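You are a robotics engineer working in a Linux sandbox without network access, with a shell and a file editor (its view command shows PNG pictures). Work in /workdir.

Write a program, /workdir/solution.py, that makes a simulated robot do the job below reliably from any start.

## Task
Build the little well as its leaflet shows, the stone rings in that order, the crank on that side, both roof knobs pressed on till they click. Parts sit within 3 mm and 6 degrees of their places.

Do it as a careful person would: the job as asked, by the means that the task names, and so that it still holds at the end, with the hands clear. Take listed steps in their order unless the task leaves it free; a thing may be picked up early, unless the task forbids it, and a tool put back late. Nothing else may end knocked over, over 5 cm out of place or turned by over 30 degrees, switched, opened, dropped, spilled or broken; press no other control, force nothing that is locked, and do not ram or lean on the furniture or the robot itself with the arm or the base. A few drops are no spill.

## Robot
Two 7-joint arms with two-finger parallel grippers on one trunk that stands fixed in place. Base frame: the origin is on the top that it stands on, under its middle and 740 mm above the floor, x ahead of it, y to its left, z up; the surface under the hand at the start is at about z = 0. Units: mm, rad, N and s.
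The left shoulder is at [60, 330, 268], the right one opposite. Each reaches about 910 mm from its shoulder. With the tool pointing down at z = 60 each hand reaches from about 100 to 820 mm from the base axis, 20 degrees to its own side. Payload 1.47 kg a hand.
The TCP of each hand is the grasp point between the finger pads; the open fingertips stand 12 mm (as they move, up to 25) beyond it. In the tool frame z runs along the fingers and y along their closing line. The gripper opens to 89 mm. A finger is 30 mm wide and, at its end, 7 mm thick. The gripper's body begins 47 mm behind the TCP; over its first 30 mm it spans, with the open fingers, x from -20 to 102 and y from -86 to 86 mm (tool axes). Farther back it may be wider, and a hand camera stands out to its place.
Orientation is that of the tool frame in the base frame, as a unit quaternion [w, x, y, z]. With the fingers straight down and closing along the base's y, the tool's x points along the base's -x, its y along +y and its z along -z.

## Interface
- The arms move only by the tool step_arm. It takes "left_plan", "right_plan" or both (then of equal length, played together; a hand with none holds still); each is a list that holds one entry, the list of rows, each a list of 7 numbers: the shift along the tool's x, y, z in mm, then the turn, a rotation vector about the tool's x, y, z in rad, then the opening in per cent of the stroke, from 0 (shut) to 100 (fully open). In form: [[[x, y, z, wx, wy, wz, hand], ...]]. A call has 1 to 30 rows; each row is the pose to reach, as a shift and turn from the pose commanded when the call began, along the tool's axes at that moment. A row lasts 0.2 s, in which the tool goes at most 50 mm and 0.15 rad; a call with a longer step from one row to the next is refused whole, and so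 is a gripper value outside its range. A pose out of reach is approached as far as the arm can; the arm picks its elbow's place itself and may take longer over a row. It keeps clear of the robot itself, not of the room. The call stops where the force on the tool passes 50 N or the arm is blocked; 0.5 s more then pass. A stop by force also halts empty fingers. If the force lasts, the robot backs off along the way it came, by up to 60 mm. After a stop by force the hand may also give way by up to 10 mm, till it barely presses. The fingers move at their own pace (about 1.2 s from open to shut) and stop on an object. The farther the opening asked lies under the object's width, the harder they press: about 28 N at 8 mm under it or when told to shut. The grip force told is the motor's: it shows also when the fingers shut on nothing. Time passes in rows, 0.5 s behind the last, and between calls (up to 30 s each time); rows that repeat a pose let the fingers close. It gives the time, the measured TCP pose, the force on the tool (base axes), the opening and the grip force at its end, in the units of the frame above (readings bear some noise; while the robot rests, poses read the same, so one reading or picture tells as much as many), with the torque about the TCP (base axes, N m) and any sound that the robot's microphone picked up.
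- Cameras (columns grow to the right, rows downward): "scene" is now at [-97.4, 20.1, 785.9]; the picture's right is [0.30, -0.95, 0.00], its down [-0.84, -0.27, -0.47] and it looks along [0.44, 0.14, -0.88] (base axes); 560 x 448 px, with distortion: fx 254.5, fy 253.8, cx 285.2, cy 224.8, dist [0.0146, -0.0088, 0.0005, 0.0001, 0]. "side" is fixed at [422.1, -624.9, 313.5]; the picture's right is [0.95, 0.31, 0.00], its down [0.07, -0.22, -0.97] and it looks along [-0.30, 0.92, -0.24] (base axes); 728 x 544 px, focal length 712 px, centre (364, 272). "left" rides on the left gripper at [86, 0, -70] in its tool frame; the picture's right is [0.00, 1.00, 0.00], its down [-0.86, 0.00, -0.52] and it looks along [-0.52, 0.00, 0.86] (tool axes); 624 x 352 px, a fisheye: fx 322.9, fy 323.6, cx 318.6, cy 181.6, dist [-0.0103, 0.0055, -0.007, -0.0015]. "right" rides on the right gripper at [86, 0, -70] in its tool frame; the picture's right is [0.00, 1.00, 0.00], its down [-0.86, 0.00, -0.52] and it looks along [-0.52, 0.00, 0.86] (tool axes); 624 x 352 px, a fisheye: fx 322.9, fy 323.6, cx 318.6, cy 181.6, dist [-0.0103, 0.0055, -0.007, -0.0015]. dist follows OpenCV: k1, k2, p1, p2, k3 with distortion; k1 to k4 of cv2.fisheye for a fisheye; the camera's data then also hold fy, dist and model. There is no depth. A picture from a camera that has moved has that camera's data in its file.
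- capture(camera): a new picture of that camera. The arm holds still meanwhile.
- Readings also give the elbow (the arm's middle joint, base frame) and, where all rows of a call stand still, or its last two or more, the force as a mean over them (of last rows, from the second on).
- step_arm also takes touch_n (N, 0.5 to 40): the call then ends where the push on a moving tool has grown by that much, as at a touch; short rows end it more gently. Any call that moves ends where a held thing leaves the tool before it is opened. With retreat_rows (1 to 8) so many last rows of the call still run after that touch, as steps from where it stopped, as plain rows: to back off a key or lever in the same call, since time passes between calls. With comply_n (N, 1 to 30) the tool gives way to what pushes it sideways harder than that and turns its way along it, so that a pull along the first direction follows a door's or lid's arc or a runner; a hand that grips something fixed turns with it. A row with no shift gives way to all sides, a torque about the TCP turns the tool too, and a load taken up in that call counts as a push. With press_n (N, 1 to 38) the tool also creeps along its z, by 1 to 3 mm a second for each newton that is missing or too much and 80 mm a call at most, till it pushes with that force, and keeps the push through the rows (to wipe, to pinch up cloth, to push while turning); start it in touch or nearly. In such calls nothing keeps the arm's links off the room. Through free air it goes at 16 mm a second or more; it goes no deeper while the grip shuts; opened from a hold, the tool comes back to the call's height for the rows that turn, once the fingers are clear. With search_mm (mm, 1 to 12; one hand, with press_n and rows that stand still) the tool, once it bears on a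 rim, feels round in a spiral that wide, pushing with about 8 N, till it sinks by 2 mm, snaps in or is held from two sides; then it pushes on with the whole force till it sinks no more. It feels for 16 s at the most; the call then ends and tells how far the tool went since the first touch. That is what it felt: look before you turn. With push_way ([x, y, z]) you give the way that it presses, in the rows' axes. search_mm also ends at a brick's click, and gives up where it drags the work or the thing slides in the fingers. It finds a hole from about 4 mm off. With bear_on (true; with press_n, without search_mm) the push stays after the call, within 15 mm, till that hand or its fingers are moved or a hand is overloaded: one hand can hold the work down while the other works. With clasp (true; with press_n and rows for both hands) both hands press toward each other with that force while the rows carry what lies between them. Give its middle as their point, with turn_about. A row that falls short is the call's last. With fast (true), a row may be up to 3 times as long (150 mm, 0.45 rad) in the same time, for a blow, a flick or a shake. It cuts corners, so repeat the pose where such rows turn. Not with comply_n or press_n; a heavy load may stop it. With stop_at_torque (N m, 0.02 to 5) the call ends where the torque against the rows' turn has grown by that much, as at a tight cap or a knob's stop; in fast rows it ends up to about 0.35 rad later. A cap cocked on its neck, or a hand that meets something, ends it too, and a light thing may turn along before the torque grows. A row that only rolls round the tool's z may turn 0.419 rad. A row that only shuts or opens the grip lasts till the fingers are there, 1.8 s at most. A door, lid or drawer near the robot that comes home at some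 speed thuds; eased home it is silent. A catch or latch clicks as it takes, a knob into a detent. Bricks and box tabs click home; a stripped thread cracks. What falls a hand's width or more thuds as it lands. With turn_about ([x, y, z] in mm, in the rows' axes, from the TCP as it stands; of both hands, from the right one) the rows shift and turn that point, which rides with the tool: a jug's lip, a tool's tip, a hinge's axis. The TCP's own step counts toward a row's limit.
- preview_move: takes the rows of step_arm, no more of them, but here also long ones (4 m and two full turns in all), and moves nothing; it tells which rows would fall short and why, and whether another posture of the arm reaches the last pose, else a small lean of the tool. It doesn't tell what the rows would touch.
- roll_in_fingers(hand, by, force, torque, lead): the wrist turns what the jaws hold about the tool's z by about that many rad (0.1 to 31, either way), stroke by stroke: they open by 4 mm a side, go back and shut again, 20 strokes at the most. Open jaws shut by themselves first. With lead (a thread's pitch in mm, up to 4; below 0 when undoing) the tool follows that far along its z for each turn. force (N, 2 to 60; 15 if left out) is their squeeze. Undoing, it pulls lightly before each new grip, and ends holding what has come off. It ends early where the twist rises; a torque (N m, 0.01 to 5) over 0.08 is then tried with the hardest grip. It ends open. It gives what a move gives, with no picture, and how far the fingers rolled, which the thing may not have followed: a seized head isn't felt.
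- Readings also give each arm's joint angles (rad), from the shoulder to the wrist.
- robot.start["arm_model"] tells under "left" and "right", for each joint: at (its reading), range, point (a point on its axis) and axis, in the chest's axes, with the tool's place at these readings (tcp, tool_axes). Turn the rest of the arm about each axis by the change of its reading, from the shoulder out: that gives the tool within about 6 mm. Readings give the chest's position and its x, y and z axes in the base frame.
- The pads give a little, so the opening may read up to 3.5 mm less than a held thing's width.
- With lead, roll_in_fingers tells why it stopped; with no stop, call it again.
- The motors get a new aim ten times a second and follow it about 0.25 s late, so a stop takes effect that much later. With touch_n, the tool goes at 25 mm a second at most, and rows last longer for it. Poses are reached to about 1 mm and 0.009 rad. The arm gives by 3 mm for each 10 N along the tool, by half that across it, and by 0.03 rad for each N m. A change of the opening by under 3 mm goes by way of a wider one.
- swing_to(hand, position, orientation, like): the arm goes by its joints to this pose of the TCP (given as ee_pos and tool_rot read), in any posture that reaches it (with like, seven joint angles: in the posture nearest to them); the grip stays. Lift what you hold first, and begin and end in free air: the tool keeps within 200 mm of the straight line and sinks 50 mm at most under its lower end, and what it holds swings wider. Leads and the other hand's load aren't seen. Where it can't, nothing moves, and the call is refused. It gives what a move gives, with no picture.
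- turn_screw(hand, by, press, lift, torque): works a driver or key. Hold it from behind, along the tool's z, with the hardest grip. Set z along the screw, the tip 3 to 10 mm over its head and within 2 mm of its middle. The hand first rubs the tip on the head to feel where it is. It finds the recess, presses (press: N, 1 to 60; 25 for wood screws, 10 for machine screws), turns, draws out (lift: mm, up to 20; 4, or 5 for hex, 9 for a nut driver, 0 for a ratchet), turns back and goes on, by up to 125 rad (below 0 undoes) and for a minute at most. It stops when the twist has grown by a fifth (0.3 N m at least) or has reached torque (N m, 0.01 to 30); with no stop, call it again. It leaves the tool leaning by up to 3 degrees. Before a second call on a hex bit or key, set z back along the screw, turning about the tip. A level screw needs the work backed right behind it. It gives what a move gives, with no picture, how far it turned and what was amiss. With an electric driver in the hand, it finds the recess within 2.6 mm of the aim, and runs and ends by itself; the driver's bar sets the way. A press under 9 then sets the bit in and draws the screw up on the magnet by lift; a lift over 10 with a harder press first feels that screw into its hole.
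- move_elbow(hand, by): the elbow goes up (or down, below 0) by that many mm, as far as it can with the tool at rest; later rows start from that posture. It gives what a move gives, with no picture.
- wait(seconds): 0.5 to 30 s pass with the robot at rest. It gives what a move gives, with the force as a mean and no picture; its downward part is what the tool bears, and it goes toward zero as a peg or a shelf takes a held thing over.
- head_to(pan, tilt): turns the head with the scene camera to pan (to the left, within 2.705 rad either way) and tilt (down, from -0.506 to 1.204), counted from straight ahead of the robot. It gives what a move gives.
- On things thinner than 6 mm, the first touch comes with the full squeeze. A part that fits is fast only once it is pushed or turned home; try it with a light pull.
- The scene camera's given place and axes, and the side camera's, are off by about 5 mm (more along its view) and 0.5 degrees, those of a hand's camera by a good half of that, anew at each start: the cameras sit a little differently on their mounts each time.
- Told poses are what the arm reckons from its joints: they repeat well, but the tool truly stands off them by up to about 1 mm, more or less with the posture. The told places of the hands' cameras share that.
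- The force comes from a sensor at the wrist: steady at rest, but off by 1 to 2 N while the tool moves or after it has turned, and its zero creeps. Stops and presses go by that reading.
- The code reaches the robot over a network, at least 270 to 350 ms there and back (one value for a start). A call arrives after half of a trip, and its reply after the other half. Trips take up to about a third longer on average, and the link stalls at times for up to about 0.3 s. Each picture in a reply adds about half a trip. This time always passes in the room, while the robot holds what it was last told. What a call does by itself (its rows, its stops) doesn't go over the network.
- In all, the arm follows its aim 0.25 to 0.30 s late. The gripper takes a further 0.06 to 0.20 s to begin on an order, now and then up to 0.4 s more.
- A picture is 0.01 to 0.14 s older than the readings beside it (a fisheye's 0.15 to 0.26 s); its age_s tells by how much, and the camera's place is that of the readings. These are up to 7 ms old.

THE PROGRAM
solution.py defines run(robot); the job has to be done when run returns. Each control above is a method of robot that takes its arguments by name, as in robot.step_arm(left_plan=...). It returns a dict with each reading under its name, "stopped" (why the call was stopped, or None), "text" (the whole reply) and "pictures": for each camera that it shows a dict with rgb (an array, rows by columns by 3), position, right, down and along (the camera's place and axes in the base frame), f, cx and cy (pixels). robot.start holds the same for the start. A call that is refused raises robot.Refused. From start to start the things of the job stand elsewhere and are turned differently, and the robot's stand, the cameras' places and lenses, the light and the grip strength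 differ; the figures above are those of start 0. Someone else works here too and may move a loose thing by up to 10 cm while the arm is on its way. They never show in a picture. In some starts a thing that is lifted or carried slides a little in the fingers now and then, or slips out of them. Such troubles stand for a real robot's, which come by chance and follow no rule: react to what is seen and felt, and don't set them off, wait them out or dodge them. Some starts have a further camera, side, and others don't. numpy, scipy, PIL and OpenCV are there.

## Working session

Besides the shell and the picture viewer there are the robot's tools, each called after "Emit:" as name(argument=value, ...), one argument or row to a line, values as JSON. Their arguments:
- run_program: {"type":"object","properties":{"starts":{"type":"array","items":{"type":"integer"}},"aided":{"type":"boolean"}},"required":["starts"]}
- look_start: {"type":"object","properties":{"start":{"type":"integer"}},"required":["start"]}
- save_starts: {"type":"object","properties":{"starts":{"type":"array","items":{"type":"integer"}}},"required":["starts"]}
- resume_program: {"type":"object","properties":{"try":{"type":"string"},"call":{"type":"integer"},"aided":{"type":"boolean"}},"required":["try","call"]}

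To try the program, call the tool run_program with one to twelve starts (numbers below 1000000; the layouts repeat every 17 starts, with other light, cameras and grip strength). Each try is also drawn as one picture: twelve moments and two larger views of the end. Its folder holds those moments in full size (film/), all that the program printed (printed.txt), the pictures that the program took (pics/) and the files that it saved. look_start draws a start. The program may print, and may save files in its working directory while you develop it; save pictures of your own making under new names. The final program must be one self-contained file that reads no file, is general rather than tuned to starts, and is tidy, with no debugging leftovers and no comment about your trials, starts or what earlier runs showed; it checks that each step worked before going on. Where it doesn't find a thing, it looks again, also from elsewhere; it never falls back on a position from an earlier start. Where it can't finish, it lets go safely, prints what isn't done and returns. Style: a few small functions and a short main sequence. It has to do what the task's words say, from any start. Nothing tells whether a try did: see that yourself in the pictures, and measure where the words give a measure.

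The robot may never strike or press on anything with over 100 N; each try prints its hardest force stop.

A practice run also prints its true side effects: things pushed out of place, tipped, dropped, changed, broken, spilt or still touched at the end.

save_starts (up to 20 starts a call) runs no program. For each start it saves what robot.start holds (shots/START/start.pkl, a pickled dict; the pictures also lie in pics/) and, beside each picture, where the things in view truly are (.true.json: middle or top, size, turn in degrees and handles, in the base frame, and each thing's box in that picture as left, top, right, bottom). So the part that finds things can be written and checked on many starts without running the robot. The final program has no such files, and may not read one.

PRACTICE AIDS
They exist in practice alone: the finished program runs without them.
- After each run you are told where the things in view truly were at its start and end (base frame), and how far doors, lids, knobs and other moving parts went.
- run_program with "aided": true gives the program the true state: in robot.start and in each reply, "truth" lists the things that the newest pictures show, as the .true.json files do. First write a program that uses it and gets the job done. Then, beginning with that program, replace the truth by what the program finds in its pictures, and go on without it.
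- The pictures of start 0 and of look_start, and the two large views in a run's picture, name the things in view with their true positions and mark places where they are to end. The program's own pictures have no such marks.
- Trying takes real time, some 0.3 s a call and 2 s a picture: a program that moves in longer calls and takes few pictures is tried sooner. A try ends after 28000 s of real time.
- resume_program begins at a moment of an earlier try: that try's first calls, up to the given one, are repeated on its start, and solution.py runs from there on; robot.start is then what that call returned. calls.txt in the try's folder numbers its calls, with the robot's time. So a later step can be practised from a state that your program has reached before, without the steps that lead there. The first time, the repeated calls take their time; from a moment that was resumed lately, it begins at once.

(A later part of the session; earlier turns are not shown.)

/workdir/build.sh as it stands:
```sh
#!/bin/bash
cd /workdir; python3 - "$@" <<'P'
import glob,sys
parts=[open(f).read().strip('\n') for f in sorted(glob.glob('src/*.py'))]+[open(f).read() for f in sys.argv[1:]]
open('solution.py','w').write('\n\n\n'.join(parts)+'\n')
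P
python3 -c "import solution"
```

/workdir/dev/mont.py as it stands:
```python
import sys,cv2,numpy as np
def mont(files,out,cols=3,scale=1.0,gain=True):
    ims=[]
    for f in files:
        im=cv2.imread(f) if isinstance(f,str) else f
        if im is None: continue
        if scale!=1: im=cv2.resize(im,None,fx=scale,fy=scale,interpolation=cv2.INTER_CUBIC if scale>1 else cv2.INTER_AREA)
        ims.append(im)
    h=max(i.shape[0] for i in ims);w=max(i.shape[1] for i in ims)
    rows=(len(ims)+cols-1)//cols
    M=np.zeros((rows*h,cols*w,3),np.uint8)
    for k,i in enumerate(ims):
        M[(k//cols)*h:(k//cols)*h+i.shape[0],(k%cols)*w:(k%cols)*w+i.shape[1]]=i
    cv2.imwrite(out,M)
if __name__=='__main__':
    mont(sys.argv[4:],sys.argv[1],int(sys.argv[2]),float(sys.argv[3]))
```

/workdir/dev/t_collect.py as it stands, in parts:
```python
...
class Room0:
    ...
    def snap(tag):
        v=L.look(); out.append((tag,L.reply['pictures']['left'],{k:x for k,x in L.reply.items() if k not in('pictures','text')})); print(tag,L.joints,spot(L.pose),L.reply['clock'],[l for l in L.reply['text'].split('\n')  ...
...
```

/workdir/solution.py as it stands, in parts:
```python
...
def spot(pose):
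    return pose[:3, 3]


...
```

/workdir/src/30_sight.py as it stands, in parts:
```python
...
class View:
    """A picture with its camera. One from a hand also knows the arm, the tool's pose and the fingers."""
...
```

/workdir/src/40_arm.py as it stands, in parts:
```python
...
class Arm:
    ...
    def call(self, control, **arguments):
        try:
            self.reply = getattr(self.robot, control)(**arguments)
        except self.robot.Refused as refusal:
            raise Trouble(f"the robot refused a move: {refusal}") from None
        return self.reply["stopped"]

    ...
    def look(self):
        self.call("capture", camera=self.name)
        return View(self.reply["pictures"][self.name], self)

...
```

```bash
cd /workdir && cat dev/t_collect.py dev/sheet.py dev/cam.py dev/ortho.py dev/plan.py; cat dev/summ.txt | head -80; ls runs
```

```text
import pickle,time
class Room0:
    def __init__(s): s.f=list(HEAD_POLE); s.o=[]
    def fixed(s): return s.f
    def solids(s): return s.f+s.o+[box((-300,1500),(-1500,1500),(-50,0))]
def run(robot):
    np.set_printoptions(precision=2,suppress=True,linewidth=200)
    room=Room0(); L=Arm(robot,'left',room); R=Arm(robot,'right',room)
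    T={}
    for t in robot.start['truth']: T.setdefault(t['name'],[]).append(t)
    posts=np.mean([t['centre'] for t in T['well post']],0)
    bx,by=BASES[[tuple(np.round(t['centre'][:2])) for t in T['tie beam']][0]]
    room.f+= [box((-400,1200),(by+335,by+400),(0,1500)), box((-1200,1200),(-1500,1500),(0,300),pose=shift(1200+bx+245,0,0)@np.eye(4))][:1]
    room.f+= [box((0,200),(-1500,1500),(0,310),pose=shift(bx+232)@turn(y=30))]
    room.o=[box((posts[0]-55,posts[0]+55),(posts[1]-40,posts[1]+40),(0,165)),box((0,700),(-600,1000),(0,62))]
    R.travel([shift(330,-380,350)@turn(z=a)@DOWN for a in (-60,-30,0,30,60)])
    room.f+=[ball(r,0)._replace(pose=shift(*p)) for p,r in zip(R.body(R.joints)[::3],R.spheres[::3,4]+20)]
    out=[]
    def snap(tag):
        v=L.look(); out.append((tag,L.reply['pictures']['left'],{k:x for k,x in L.reply.items() if k not in('pictures','text')})); print(tag,L.joints,spot(L.pose),L.reply['clock'],[l for l in L.reply['text'].split('\n') if 'lean' in l])
    def go(tag,poses,costs=0):
        t=time.process_time()
        try: L.travel(poses,costs); print('cpu',round(time.process_time()-t,1),[l for l in L.reply['text'].split('\n') if 'lean' in l],end=' '); snap(tag)
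        except Trouble as e: print(tag,'TROUBLE',e)
    for dx,dy in ((110,170),(110,-150),(-130,-150),(-110,170)):
        tg=np.array([bx+dx,by+dy,0.]); ways=[moved(turn(z=a)@turn(y=t),[0,0,-1]) for a,t in [(0,0)]+[(a,15) for a in range(0,360,60)]]
        P=L.view_poses(tg,ways,[300,340]); cams=P@L.mount
        go('survey',P,10*(1+cams[:,2,2])*10+10*(1+P[:,2,2])+8*abs(cams[:,0,0]))
    for yaw in (90,180,270):
        P=np.array([shift(bx,by,25)@turn(z=yaw+d)@DOWN@shift(0,0,-h) for d in(0,-20,20) for h in (90,120,160)])
        go('base',P,np.tile([0,8,16],3)+np.repeat([0,5,5],3))
    way=np.array([0.866,0,-0.5])
    for tg,d in (([bx+310,by,130],270),([bx+350,by-30,195],190),([bx+275,by-110,50],170)):
        ways=[moved(turn(y=a),way) for a in (0,15)]
        P=L.view_poses(np.array(tg,float),ways,[d]); cams=P@L.mount
        go('leaflet',P,30*abs(cams[:,2,0])+np.repeat([0,5],12))
    pickle.dump(out,open('data.pkl','wb'))
BASES={(433.0, 152.0): (236, 150), (257.0, 842.0): (286, 600), (451.0, 362.0): (286, 200), (181.0, 399.0): (236, 150), (425.0, 290.0): (286, 200), (380.0, 218.0): (286, 200), (363.0, 171.0): (236, 150), (447.0, 160.0): (236, 150), (392.0, 185.0): (286, 200), (325.0, 239.0): (236, 150), (502.0, 178.0): (286, 200), (436.0, 310.0): (286, 200), (408.0, 319.0): (286, 200), (498.0, 326.0): (286, 200), (480.0, 494.0): (286, 250), (491.0, 205.0): (286, 200), (453.0, 159.0): (236, 150)}
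import cv2,glob,sys,numpy as np
sys.path.insert(0,'/workdir/dev')
from mont import mont
def bright(im):
    f=im.astype(np.float32); g=235/np.percentile(f,99); return np.clip(255*(f*g/255)**0.8,0,255).astype(np.uint8)
if __name__=='__main__':
    run=glob.glob('/workdir/runs/%s*'%sys.argv[1])[0]
    fs=[f for f in sorted(glob.glob(run+'/pics/*.png')) if '/000_' not in f]
    idx=eval(sys.argv[2]); sc=float(sys.argv[3]) if len(sys.argv)>3 else 1; cols=int(sys.argv[4]) if len(sys.argv)>4 else 2
    ims=[]
    for i in idx:
        im=bright(cv2.imread(fs[i]))
        if 'left' in fs[i] or 'right' in fs[i]: im=im[::-1,::-1].copy()
        cv2.putText(im,str(i)+' '+fs[i].split('/')[-1],(3,im.shape[0]-5),0,0.4,(0,255,255))
        ims.append(im)
    mont(ims,'/workdir/dev/m.png',cols,sc)
import numpy as np,cv2,json,glob,pickle
class Cam:
    def __init__(s,p):
        s.rgb=p['rgb']; s.c=np.array(p['position'],float); s.R=np.array([p['right'],p['down'],p['along']],float).T
        s.f=np.array([p['f'],p.get('fy',p['f'])]); s.pp=np.array([p['cx'],p['cy']]); s.k=np.array(p.get('dist',[0]*5),float); s.fish=p.get('model')=='fisheye'
    def proj(s,X):
        Y=(np.asarray(X,float)-s.c)@s.R
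        if s.fish:
            r=np.hypot(Y[...,0],Y[...,1])+1e-9; t=np.arctan2(r,Y[...,2]); t=np.minimum(t,1.4); t2=t*t
            d=t*(1+t2*(s.k[0]+t2*(s.k[1]+t2*(s.k[2]+t2*s.k[3]))))
            return Y[...,:2]*(d/r)[...,None]*s.f+s.pp
        x=Y[...,:2]/np.maximum(Y[...,2:],1e-3); r2=np.minimum((x*x).sum(-1),3)
        return x*(1+r2*(s.k[0]+r2*s.k[1]))[...,None]*s.f+s.pp
    def ray(s,uv):
        x=(np.asarray(uv,float)-s.pp)/s.f; d=np.linalg.norm(x,axis=-1)+1e-9; t=d.copy()
        for _ in range(8):
            t2=t*t
            t=d/(1+t2*(s.k[0]+t2*(s.k[1]+t2*(s.k[2]+t2*s.k[3])))) if s.fish else d/(1+t2*(s.k[0]+t2*s.k[1]))
        if not s.fish: t=np.arctan(t)
        return np.concatenate([x*(np.sin(t)/d)[...,None],np.cos(t)[...,None]],-1)@s.R.T
    def onz(s,uv,z):
        r=s.ray(uv); return s.c+r*((z-s.c[2])/r[...,2])[...,None]
    def warp(s,X):
        uv=s.proj(X).astype(np.float32); return cv2.remap(s.rgb,uv[...,0],uv[...,1],cv2.INTER_LINEAR)
def load(f):
    p=json.load(open(f[:-4]+'.json')); p['rgb']=cv2.imread(f)[...,::-1].copy(); return p
def pics(run):
    r=glob.glob('/workdir/runs/%s*'%run)[0]
    return [load(f) for f in sorted(glob.glob(r+'/pics/*.png')) if '/000_' not in f]
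def start(s): return pickle.load(open(f'/workdir/shots/{s}/start.pkl','rb'))
from cam import *
from mont import mont
from sheet import bright
def plane(C,o,u,v,ur,vr,px=5,grid=10):
    a,b=np.meshgrid(np.arange(ur[0],ur[1],1/px),np.arange(vr[1],vr[0],-1/px))
    X=np.array(o,float)+a[...,None]*np.array(u)+b[...,None]*np.array(v)
    uv=C.proj(X).astype(np.float32)
    im=bright(cv2.remap(C.rgb,uv[...,0],uv[...,1],cv2.INTER_CUBIC)[...,::-1].copy())
    for g in range(int(np.ceil(ur[0]/grid))*grid,int(ur[1]),grid):
        x=int((g-ur[0])*px); cv2.putText(im,str(g),(x,10),0,0.33,(0,0,255))
        for h in range(int(np.ceil(vr[0]/grid))*grid,int(vr[1]),grid):
            y=int((vr[1]-h)*px); cv2.drawMarker(im,(x,y),(255,255,0),cv2.MARKER_CROSS,5); cv2.putText(im,str(h),(0,y),0,0.33,(0,0,255))
    return im
def stack(ims,out='/workdir/dev/m.png',W=1700):
    x=y=h=0;pl=[]
    for im in ims:
        if x+im.shape[1]>W and x: x=0;y+=h;h=0
        pl.append((x,y));x+=im.shape[1]+4;h=max(h,im.shape[0]+4)
    M=np.zeros((y+h,max(p[0]+i.shape[1] for p,i in zip(pl,ims)),3),np.uint8)
    for (x,y),im in zip(pl,ims): M[y:y+im.shape[0],x:x+im.shape[1]]=im
    cv2.imwrite(out,M)
def ax(d): a=np.radians(d); return np.array([np.cos(a),np.sin(a),0]),np.array([-np.sin(a),np.cos(a),0])
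import json,glob,numpy as np,cv2
def truth(s):
    seen={}
    for f in glob.glob(f'/workdir/shots/{s}/pics/*.true.json'):
        for t in json.load(open(f))['things']:
            seen[(t['name'],tuple(t['centre']))]=t
    return list(seen.values())
if __name__=='__main__':
  ims=[]
  for s in range(17):
    im=np.full((400,420,3),255,np.uint8)
    P=lambda x,y:(int((560-y)*0.5),int((720-x)*0.5))
    for t in truth(s):
        a=np.radians(t['yaw']);c=np.array(t['centre'][:2]);u=np.array([np.cos(a),np.sin(a)]);v=np.array([-u[1],u[0]])
        col={'grey':(120,120,120),'red ':(0,0,255),'crea':(0,200,200),'roof':(0,140,255),'toy ':(255,0,0),'wind':(0,150,0)}.get(t['name'][:4],(0,0,0))
        if 'ring' in t['name'] and 'gas' not in t['name'] or 'knob' in t['name'] or 'burner' in t['name']:
            cv2.circle(im,P(*c),int(t['size'][0]/4),col,1)
        else:
            pts=[P(*(c+u*i*t['size'][0]/2+v*j*t['size'][1]/2)) for i,j in((1,1),(1,-1),(-1,-1),(-1,1))]
            cv2.polylines(im,[np.array(pts)],True,col,1); cv2.line(im,P(*c),P(*(c+u*30)),col,1)
    cv2.circle(im,P(60,330),32,(255,0,255),1);cv2.circle(im,P(0,0),20,(255,0,255),1)
    cv2.putText(im,str(s),(5,20),0,0.7,(0,0,0)); cv2.rectangle(im,(0,0),(419,399),(0,0,0))
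    ims.append(im)
  from mont import mont
  mont(ims,'m.png',5)
BASE={0: (236, 150), 1: (286, 600), 2: (286, 200), 3: (236, 150), 4: (286, 200), 5: (286, 200), 6: (236, 150), 7: (236, 150), 8: (286, 200), 9: (236, 150), 10: (286, 200), 11: (286, 200), 12: (286, 200), 13: (286, 200), 14: (286, 250), 15: (286, 200), 16: (236, 150)}
== 0 ['scene', 'right', 'left', 'side'] [364.7, 285.1, 322.7] [448.1, -116.6, 264.2] [0.309, 1.086] [-0.2, 0.0, 268.0] [-97.4  20.1 785.9] [60.0, 330.0, 0.0] [0.0, 0.0, 1.0, 0.0] [0.0, 0.0, 1.0, 0.0]
   burner cap         [406.0, -235.0, 7.0]   [58.0, 58.0, 14.0]     yaw     90 tilt   0 
   burner crown       [406.0, -325.0, 11.0]  [57.0, 57.0, 22.0]     yaw    -20 tilt   0 
   cream stone ring   [78.0, 188.0, 6.0]     [52.0, 52.0, 12.0]     yaw   -173 tilt   0 
   grey stone ring    [67.0, 102.0, 6.0]     [52.0, 52.0, 12.0]     yaw   -135 tilt   0 
   grey stone ring    [373.0, -25.0, 6.0]    [52.0, 52.0, 12.0]     yaw    173 tilt   0 
   post block         [226.0, 303.0, 12.0]   [36.0, 100.0, 23.0]    yaw     88 tilt   0 
   red stone ring     [233.0, -111.0, 6.0]   [56.0, 56.0, 12.0]     yaw    171 tilt   0 
   roof knob          [114.0, -41.0, 9.0]    [15.0, 15.0, 18.0]     yaw    174 tilt   0 
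   roof knob          [392.0, 129.0, 9.0]    [15.0, 15.0, 18.0]     yaw    166 tilt   0 
   tie beam           [433.0, 152.0, 5.0]    [128.0, 16.0, 10.0]    yaw     91 tilt   0 
   toy pail           [178.0, -6.0, 17.0]    [24.0, 20.0, 33.0]     yaw   -168 tilt   0 
   well leaflet       [574.0, 79.0, 133.0]   [420.0, 193.0, 265.0]  yaw    -93 tilt   0 
   well post          [196.0, 310.0, 84.0]   [12.0, 24.0, 157.0]    yaw    178 tilt   0 
   well post          [256.0, 308.0, 84.0]   [12.0, 24.0, 157.0]    yaw    178 tilt   0 
   well roof          [274.0, 395.0, 18.0]   [140.0, 83.0, 37.0]    yaw    168 tilt   0 
   windlass           [357.0, 243.0, 6.0]    [142.0, 16.0, 28.0]    yaw   -116 tilt  75 
== 1 ['scene', 'right', 'left', 'side'] [68.3, 730.6, 325.5] [390.8, 33.0, 285.2] None [0.1, 0.1, 268.0] [ 467.8 -155.   819.1] [60.0, 330.0, 0.0] [0.0, -0.001, 1.0, 0.001] [0.001, 0.0, 1.0, 0.0]
   burner crown       [456.0, 125.0, 11.0]   [57.0, 57.0, 22.0]     yaw    -20 tilt   0 
   cream stone ring   [81.0, 432.0, 6.0]     [52.0, 52.0, 12.0]     yaw     -8 tilt   0 
   gas ring           [346.0, -40.0, 42.0]   [200.0, 264.0, 83.0]   yaw    -90 tilt   0 
   gas ring leaflet   [630.0, -40.0, 133.0]  [420.0, 193.0, 265.0]  yaw    -90 tilt   0 
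   grey stone ring    [269.0, 329.0, 6.0]    [52.0, 52.0, 12.0]     yaw    140 tilt   0 
   grey stone ring    [398.0, 460.0, 6.0]    [52.0, 52.0, 12.0]     yaw     -7 tilt   0 
   pan support        [301.0, 175.0, 25.0]   [163.0, 163.0, 50.0]   yaw     92 tilt   0 
   red stone ring     [126.0, 646.0, 6.0]    [56.0, 56.0, 12.0]     yaw   -107 tilt   0 
   roof knob          [431.0, 704.0, 9.0]    [15.0, 15.0, 18.0]     yaw    125 tilt   0 
   roof knob          [500.0, 475.0, 9.0]    [15.0, 15.0, 18.0]     yaw    139 tilt   0 
   tie beam           [257.0, 842.0, 5.0]    [128.0, 16.0, 10.0]    yaw     13 tilt   0 
   toy pail           [384.0, 322.0, 17.0]   [24.0, 20.0, 33.0]     yaw   -105 tilt   0 
   well post          [271.0, 723.0, 84.0]   [12.0, 24.0, 157.0]    yaw    176 tilt   0 
   well post          [331.0, 719.0, 84.0]   [12.0, 24.0, 157.0]    yaw    176 tilt   0 
   well roof          [419.0, 812.0, 18.0]   [140.0, 83.0, 37.0]    yaw      8 tilt   0 
   windlass           [429.0, 578.0, 6.0]    [142.0, 16.0, 28.0]    yaw    -62 tilt  75 
== 2 ['scene', 'right', 'left', 'side'] [473.6, 431.7, 270.8] [387.2, -55.7, 285.6] None [-0.1, 0.2, 268.1] [-118.6 -284.5  770.5] [60.0, 330.0, 0.0] [0.0, 0.0, 1.0, 0.0] [0.0, -0.001, 1.0, 0.0]
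   burner cap         [456.0, -185.0, 7.0]   [58.0, 58.0, 14.0]     yaw     90 tilt   0 
   cream stone ring   [170.0, 302.0, 6.0]    [52.0, 52.0, 12.0]     yaw    -48 tilt   0 
   grey stone ring    [376.0, 60.0, 6.0]     [52.0, 52.0, 12.0]     yaw    -15 tilt   0 
   grey stone ring    [413.0, -27.0, 6.0]    [52.0, 52.0, 12.0]     yaw    144 tilt   0 
   pan support        [301.0, -225.0, 25.0]  [163.0, 163.0, 50.0]   yaw     92 tilt   0 
   post block         [299.0, 325.0, 12.0]   [36.0, 100.0, 23.0]    yaw     99 tilt   0 
   red stone ring     [174.0, 96.0, 6.0]     [56.0, 56.0, 12.0]     yaw    -31 tilt   0 
   roof knob          [372.0, 194.0, 9.0]    [15.0, 15.0, 18.0]     yaw      6 tilt   0 
   roof knob          [482.0, -22.0, 9.0]    [15.0, 15.0, 18.0]     yaw    129 tilt   0 
   tie beam           [451.0, 362.0, 5.0]    [128.0, 16.0, 10.0]    yaw   -177 tilt   0 
   toy pail           [491.0, 49.0, 17.0]    [24.0, 20.0, 33.0]     yaw      3 tilt   0 
   well leaflet       [630.0, 200.0, 133.0]  [420.0, 193.0, 265.0]  yaw    -90 tilt   0 
   well post          [268.0, 327.0, 84.0]   [12.0, 24.0, 157.0]    yaw   -171 tilt   0 
   well post          [328.0, 336.0, 84.0]   [12.0, 24.0, 157.0]    yaw   -171 tilt   0 
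   well roof          [419.0, 452.0, 18.0]   [140.0, 83.0, 37.0]    yaw     14 tilt   0 
   windlass           [442.0, 204.0, 6.0]    [142.0, 16.0, 28.0]    yaw    -96 tilt  75 
== 3 ['scene', 'right', 'left', 'side'] [379.7, 96.4, 288.3] [349.5, -176.2, 325.6] None [0.1, -0.1, 268.2] [-155.3 -321.6  874. ] [60.0, 330.0, 0.0] [0.0, -0.001, 1.0, 0.0] [-0.001, 0.001, 1.0, 0.0]
   burner cap         [406.0, -235.0, 7.0]   [58.0, 58.0, 14.0]     yaw     90 tilt   0 
   cream stone ring   [263.0, -24.0, 6.0]    [52.0, 52.0, 12.0]     yaw     38 tilt   0 
   grey stone ring    [103.0, 43.0, 6.0]     [52.0, 52.0, 12.0]     yaw     83 tilt   0 
   grey stone ring    [278.0, -135.0, 6.0]   [52.0, 52.0, 12.0]     yaw    -48 tilt   0 
   pan support        [251.0, -275.0, 25.0]  [163.0, 163.0, 50.0]   yaw     92 tilt   0 
   red stone ring     [116.0, -134.0, 6.0]   [56.0, 56.0, 12.0]     yaw    -90 tilt   0 
   roof knob          [126.0, 121.0, 9.0]    [15.0, 15.0, 18.0]     yaw    -34 tilt   0 
   roof knob          [475.0, -133.0, 9.0]   [15.0, 15.0, 18.0]     yaw    -55 tilt   0 
   tie beam           [181.0, 399.0, 5.0]    [128.0, 16.0, 10.0]    yaw      0 tilt   0 
   toy pail           [425.0, -41.0, 17.0]   [24.0, 20.0, 33.0]     yaw    -54 tilt   0 
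   well base          [236.0, 150.0, 30.0]   [156.0, 112.0, 60.0]   yaw    -90 tilt   0 
   well leaflet       [568.0, 146.0, 133.0]  [420.0, 193.0, 265.0]  yaw    -87 tilt   0 
   well post          [200.0, 332.0, 84.0]   [12.0, 24.0, 157.0]    yaw    173 tilt   0 
   well post          [260.0, 325.0, 84.0]   [12.0, 24.0, 157.0]    yaw    173 tilt   0 
   well roof          [392.0, 324.0, 18.0]   [140.0, 83.0, 37.0]    yaw   -102 tilt   0 
   windlass           [380.0, 72.0, 6.0]     [142.0, 16.0, 28.0]    yaw    -77 tilt  75 
== 4 ['scene', 'right', 'left', 'side'] [396.1, 238.7, 270.1] [457.0, -72.5, 262.9] None [-0.1, -0.1, 267.9] [-198.  -245.3  841.7] [60.0, 330.0, 0.0] [0.0, 0.0, 1.0, 0.001] [0.0, 0.0, 1.0, 0.0]
   burner cap         [456.0, -185.0, 7.0]   [58.0, 58.0, 14.0]     yaw     90 tilt   0 
   burner crown       [456.0, -275.0, 11.0]  [57.0, 57.0, 22.0]     yaw    -20 tilt   0 
   cream stone ring   [136.0, 224.0, 6.0]    [52.0, 52.0, 12.0]     yaw    173 tilt   0 
   grey stone ring    [260.0, 63.0, 6.0]     [52.0, 52.0, 12.0]     yaw    -99 tilt   0 
   grey stone ring    [458.0, -31.0, 6.0]    [52.0, 52.0, 12.0]     yaw    145 tilt   0 
   red stone ring     [361.0, -31.0, 6.0]    [56.0, 56.0, 12.0]     yaw    111 tilt   0 
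   roof knob          [166.0, 78.0, 9.0]     [15.0, 15.0, 18.0]     yaw    -96 tilt   0 
   roof knob          [463.0, -113.0, 9.0]   [15.0, 15.0, 18.0]     yaw   -179 tilt   0 
   tie beam           [425.0, 290.0, 5.0]    [128.0, 16.0, 10.0]    yaw     11 tilt   0 
   toy pail           [141.0, -9.0, 17.0]    [24.0, 20.0, 33.0]     yaw     71 tilt   0 
   well base          [286.0, 200.0, 30.0]   [156.0, 112.0, 60.0]   yaw    -90 tilt   0 
002_start0
003_start8
004_start16
005_start1
006_start16
```

View /workdir/start0/pics/000_side.png

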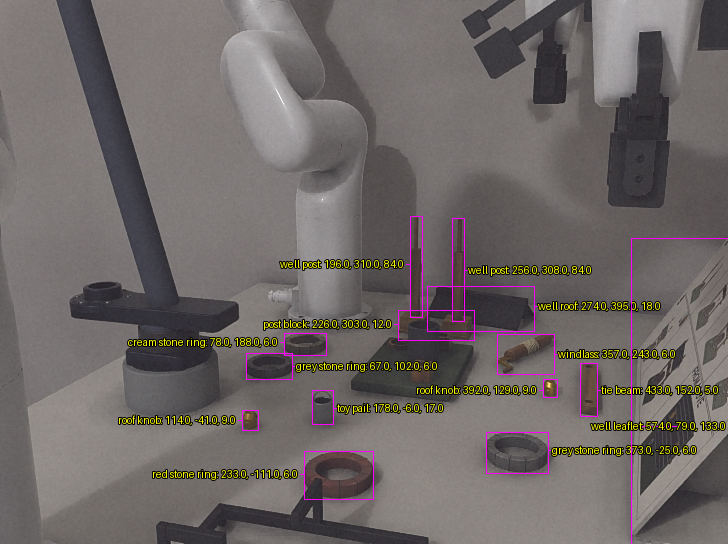

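```bash
cd /workdir && python3 - <<'P'
import re
s=open('src/40_arm.py').read()
s=s.replace('''        self.call("capture", camera=self.name)
        return View(self.reply["pictures"][self.name], self)''','''        return View(self.robot.capture(camera=self.name)["pictures"][self.name], self)''')
open('src/40_arm.py','w').write(s)
s=open('dev/t_collect.py').read()
s=s.replace("v=L.look(); out.append((tag,L.reply['pictures']['left'],","c=robot.capture(camera='left'); out.append((tag,c['pictures']['left'],")
open('dev/t_collect.py','w').write(s)
P
./build.sh dev/t_collect.py; cat runs/006_start16/printed.txt | head -20; cat runs/006_start16/calls.txt
```

```text
cpu 0.4 [] Traceback (most recent call last):
  File "<frozen runpy>", line 203, in _run_module_as_main
  File "<frozen runpy>", line 88, in _run_code
  File "solution.py", line 629, in run
    go('survey',P,10*(1+cams[:,2,2])*10+10*(1+P[:,2,2])+8*abs(cams[:,0,0]))
    ~~^^^^^^^^^^^^^^^^^^^^^^^^^^^^^^^^^^^^^^^^^^^^^^^^^^^^^^^^^^^^^^^^^^^^^
  File "solution.py", line 624, in go
    try: L.travel(poses,costs); print('cpu',round(time.process_time()-t,1),[l for l in L.reply['text'].split('\n') if 'lean' in l],end=' '); snap(tag)
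                                                                                                                                             ~~~~^^^^^
  File "solution.py", line 621, in snap
    v=L.look(); out.append((tag,L.reply['pictures']['left'],{k:x for k,x in L.reply.items() if k not in('pictures','text')})); print(tag,L.joints,spot(L.pose),L.reply['clock'],[l for l in L.reply['text'].split('\n') if 'lean' in l])
  File "solution.py", line 583, in look
    return View(self.reply["pictures"][self.name], self)
  File "solution.py", line 232, in __init__
    self.tool = arm.pose if arm else None
                ^^^^^^^^
  File "solution.py", line 394, in pose
    pose = shift(*self.reading("ee_pos"))
1 1.9 s swing_to
2 4.8 s swing_to
3 7.5 s swing_to
4 7.8 s capture
```

Emit:
run_program(
  starts=[16,0],
  aided=true,
)

```text
start 16: the program ran to its end; ended at 42 s after 22 calls; force stops 0; side effects: none; picture: runs/007_start16/film.png
truly, at the start (base frame, mm): grey stone ring middle [115.0, -79.0, 6.0], turned 16.0 degrees; cream stone ring middle [223.0, -10.0, 6.0], turned 158.0 degrees; grey stone ring middle [434.0, -11.0, 6.0], turned 148.0 degrees; red stone ring middle [115.0, 154.0, 6.0], turned 77.0 degrees; well post middle [245.0, 320.0, 84.0], turned 148.0 degrees; well post middle [295.0, 288.0, 84.0], turned 148.0 degrees; windlass middle [372.0, 189.0, 6.0], turned -86.0 degrees; tie beam middle [453.0, 159.0, 5.0], turned 88.0 degrees; well roof middle [396.0, 353.0, 18.0], turned -87.0 degrees; toy pail middle [482.0, -118.0, 17.0], turned 69.0 degrees; roof knob middle [319.0, -13.0, 9.0], turned -67.0 degrees; roof knob middle [323.0, 178.0, 9.0], turned 128.0 degrees; well leaflet middle [586.0, 155.0, 133.0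], turned -91.0 degrees; post block middle [267.0, 298.0, 12.0], turned 58.0 degrees; burner cap middle [406.0, -235.0, 7.0], turned 90.0 degrees; well base middle [236.0, 150.0, 30.0], turned -90.0 degrees
truly, at the end (base frame, mm): grey stone ring middle [115.0, -79.0, 6.0], turned 16.0 degrees; cream stone ring middle [223.0, -10.0, 6.0], turned 158.0 degrees; grey stone ring middle [434.0, -11.0, 6.0], turned 148.0 degrees; red stone ring middle [115.0, 154.0, 6.0], turned 77.0 degrees; well post middle [245.0, 320.0, 84.0], turned 148.0 degrees; well post middle [295.0, 288.0, 84.0], turned 148.0 degrees; windlass middle [372.0, 189.0, 6.0], turned -86.0 degrees; tie beam middle [453.0, 159.0, 5.0], turned 88.0 degrees; well roof middle [396.0, 353.0, 18.0], turned -87.0 degrees; toy pail middle [482.0, -118.0, 17.0], turned 69.0 degrees; roof knob middle [319.0, -13.0, 9.0], turned -67.0 degrees; roof knob middle [323.0, 178.0, 9.0], turned 128.0 degrees; well leaflet middle [586.0, 155.0, 133.0], turned -91.0 degrees; well base middle [236.0, 150.0, 30.0], turned -90.0 degrees; burner cap middle [406.0, -235.0, 7.0], turned 90.0 degrees; gas ring middle [296.0, -490.0, 42.0], turned -90.0 degrees
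cpu 0.3 [] survey [-0.1  -0.81  0.13  2.75  0.12  0.92 -0.06] [371.9 319.2 237.8] 8.3 []
cpu 0.2 [] survey [ 0.14 -0.6   0.91  2.52  0.01  0.72  1.02] [309.9   0.2 236.2] 12.0 []
cpu 0.2 [] survey [ 0.19 -0.28  0.78  2.35  0.63  1.41 -2.47] [143.1   1.4 196.3] 17.6 []
cpu 0.1 [] survey [-0.08 -0.68  0.14  2.62  0.16  1.79 -2.55] [188.3 286.4 229.1] 20.8 []
cpu 0.0 [] base [ 0.17 -0.76  0.69  2.91  0.57  0.95 -1.21] [236.3 150.  115.1] 23.8 []
cpu 0.0 [] base [ 0.16 -0.78  0.71  2.91  0.59  0.96  0.34] [235.9 150.  114.8] 27.0 []
cpu 0.0 [] base [ 0.14 -0.79  0.73  2.91  0.61  0.97  1.9 ] [236.2 149.7 114.9] 30.3 []
cpu 0.0 [] leaflet [ 0.14 -0.57  0.4   2.65 -0.06  0.58 -2.56] [420.5 150.6 244.9] 36.9 []
cpu 0.0 [] leaflet [-0.07 -0.18  0.54  2.26 -0.24  0.6  -2.5 ] [529.5 120.1 269.8] 39.0 []
cpu 0.0 [] leaflet [ 0.19  0.14  0.46  2.36 -1.    0.42 -1.62] [471.5  40.1 115.2] 41.5 []

start 0: the program ran to its end; ended at 43 s after 22 calls; force stops 0; side effects: none; picture: runs/007_start0/film.png
truly, at the start (base frame, mm): grey stone ring middle [373.0, -25.0, 6.0], turned 173.0 degrees; cream stone ring middle [78.0, 188.0, 6.0], turned -173.0 degrees; grey stone ring middle [67.0, 102.0, 6.0], turned -135.0 degrees; red stone ring middle [233.0, -111.0, 6.0], turned 171.0 degrees; well post middle [196.0, 310.0, 84.0], turned 178.0 degrees; well post middle [256.0, 308.0, 84.0], turned 178.0 degrees; windlass middle [357.0, 243.0, 6.0], turned -116.0 degrees; tie beam middle [433.0, 152.0, 5.0], turned 91.0 degrees; well roof middle [274.0, 395.0, 18.0], turned 168.0 degrees; toy pail middle [178.0, -6.0, 17.0], turned -168.0 degrees; roof knob middle [114.0, -41.0, 9.0], turned 174.0 degrees; roof knob middle [392.0, 129.0, 9.0], turned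 166.0 degrees; burner cap middle [406.0, -235.0, 7.0], turned 90.0 degrees; well leaflet middle [574.0, 79.0, 133.0], turned -93.0 degrees; burner crown middle [406.0, -325.0, 11.0], turned -20.0 degrees; post block middle [226.0, 303.0, 12.0], turned 88.0 degrees
truly, at the end (base frame, mm): grey stone ring middle [373.0, -25.0, 6.0], turned 173.0 degrees; cream stone ring middle [78.0, 188.0, 6.0], turned -173.0 degrees; grey stone ring middle [67.0, 102.0, 6.0], turned -135.0 degrees; red stone ring middle [233.0, -111.0, 6.0], turned 171.0 degrees; well post middle [196.0, 310.0, 84.0], turned 178.0 degrees; well post middle [256.0, 308.0, 84.0], turned 178.0 degrees; windlass middle [357.0, 243.0, 6.0], turned -116.0 degrees; tie beam middle [433.0, 152.0, 5.0], turned 91.0 degrees; well roof middle [274.0, 395.0, 18.0], turned 168.0 degrees; toy pail middle [178.0, -6.0, 17.0], turned -168.0 degrees; roof knob middle [114.0, -41.0, 9.0], turned 174.0 degrees; roof knob middle [392.0, 129.0, 9.0], turned 166.0 degrees; well leaflet middle [574.0, 79.0, 133.0], turned -93.0 degrees; well base middle [236.0, 150.0, 30.0], turned -90.0 degrees; burner cap middle [406.0, -235.0, 7.0], turned 90.0 degrees; gas ring middle [296.0, -490.0, 42.0], turned -90.0 degrees
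cpu 0.3 [] survey [-0.1  -0.82  0.13  2.76  0.12  0.92 -0.06] [371.4 319.8 238.1] 7.3 []
cpu 0.2 [] survey [ 0.14 -0.6   0.92  2.52  0.01  0.73  1.03] [309.5   0.5 236.4] 11.1 []
cpu 0.2 [] survey [ 0.21 -0.27  0.76  2.35  0.62  1.4  -2.46] [144.    0.4 196.3] 17.5 []
cpu 0.1 [] survey [-0.07 -0.68  0.14  2.62  0.17  1.79 -2.56] [188.7 286.3 228.3] 20.0 []
cpu 0.0 [] base [ 0.17 -0.76  0.69  2.91  0.58  0.95 -1.22] [236.1 150.1 115. ] 23.1 []
cpu 0.0 [] base [ 0.16 -0.77  0.71  2.91  0.59  0.96  0.34] [236.3 149.9 114.8] 26.4 []
cpu 0.0 [] base [ 0.14 -0.79  0.73  2.91  0.61  0.97  1.91] [236.3 149.9 115. ] 29.8 []
cpu 0.0 [] leaflet [ 0.13 -0.57  0.41  2.65 -0.06  0.58 -2.57] [420.7 150.4 245.7] 36.4 []
cpu 0.0 [] leaflet [-0.01 -0.18  0.48  2.27 -0.25  0.6  -2.5 ] [529.7 120.2 270. ] 39.2 []
cpu 0.0 [] leaflet [ 0.19  0.14  0.46  2.36 -0.99  0.43 -1.63] [472.   40.1 115.9] 42.5 []
```

```bash
cd /workdir && ls runs/007_start16 && python3 dev/sheet.py 007_start16 "range(10)" 1 3
```

```text
calls.txt
data.pkl
film
film.png
pics
printed.txt
solution.py
```

View /workdir/dev/m.png

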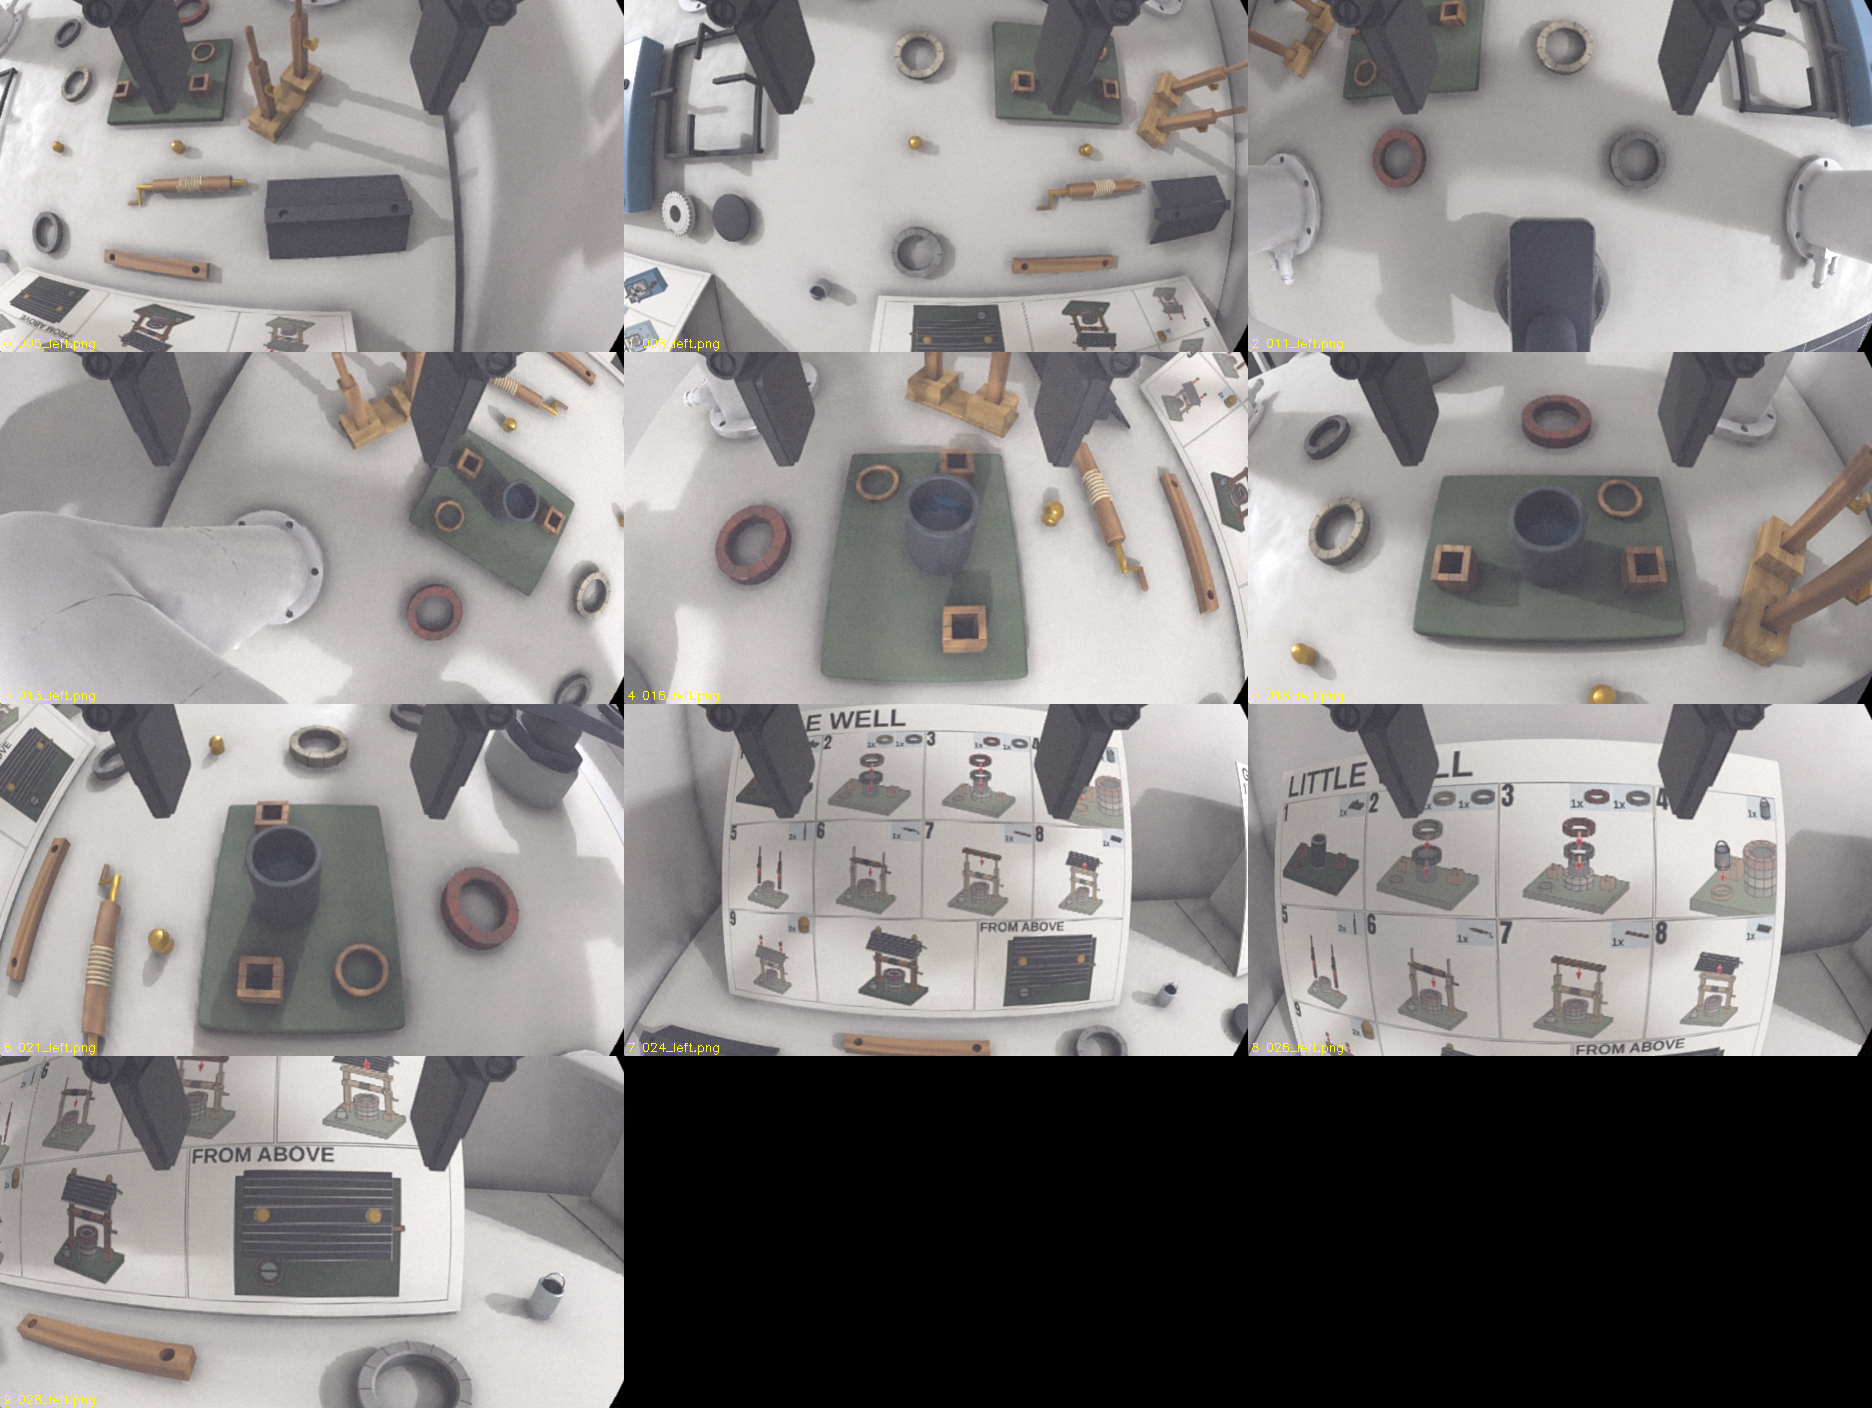

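```bash
cd /workdir && python3 - <<'P'
s=open('dev/t_collect.py').read()
s=s.replace("; print(tag,L.joints,spot(L.pose),L.reply['clock'],[l for l in L.reply['text'].split('\\n') if 'lean' in l])","")
s=s.replace("print('cpu',round(time.process_time()-t,1),[l for l in L.reply['text'].split('\\n') if 'lean' in l],end=' '); snap(tag)","[print(l) for l in L.reply['text'].split('\\n') if 'lean' in l]; snap(tag)")
s=s.replace("for tg,d in (([bx+310,by,130],270),([bx+350,by-30,195],190),([bx+275,by-110,50],170)):","ly=T['well leaflet'][0]['centre'][1] if 'well leaflet' in T else by\n    for tg,d in (([bx+330,by,160],300),([bx+370,ly,225],170),([bx+275,ly-110,50],170)):")
open('dev/t_collect.py','w').write(s)
P
./build.sh dev/t_collect.py; grep -n "def snap" -A6 solution.py
```

```text
619:    def snap(tag):
620-        c=robot.capture(camera='left'); out.append((tag,c['pictures']['left'],{k:x for k,x in L.reply.items() if k not in('pictures','text')}))
621-    def go(tag,poses,costs=0):
622-        t=time.process_time()
623-        try: L.travel(poses,costs); [print(l) for l in L.reply['text'].split('\n') if 'lean' in l]; snap(tag)
624-        except Trouble as e: print(tag,'TROUBLE',e)
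625-    for dx,dy in ((110,170),(110,-150),(-130,-150),(-110,170)):
```

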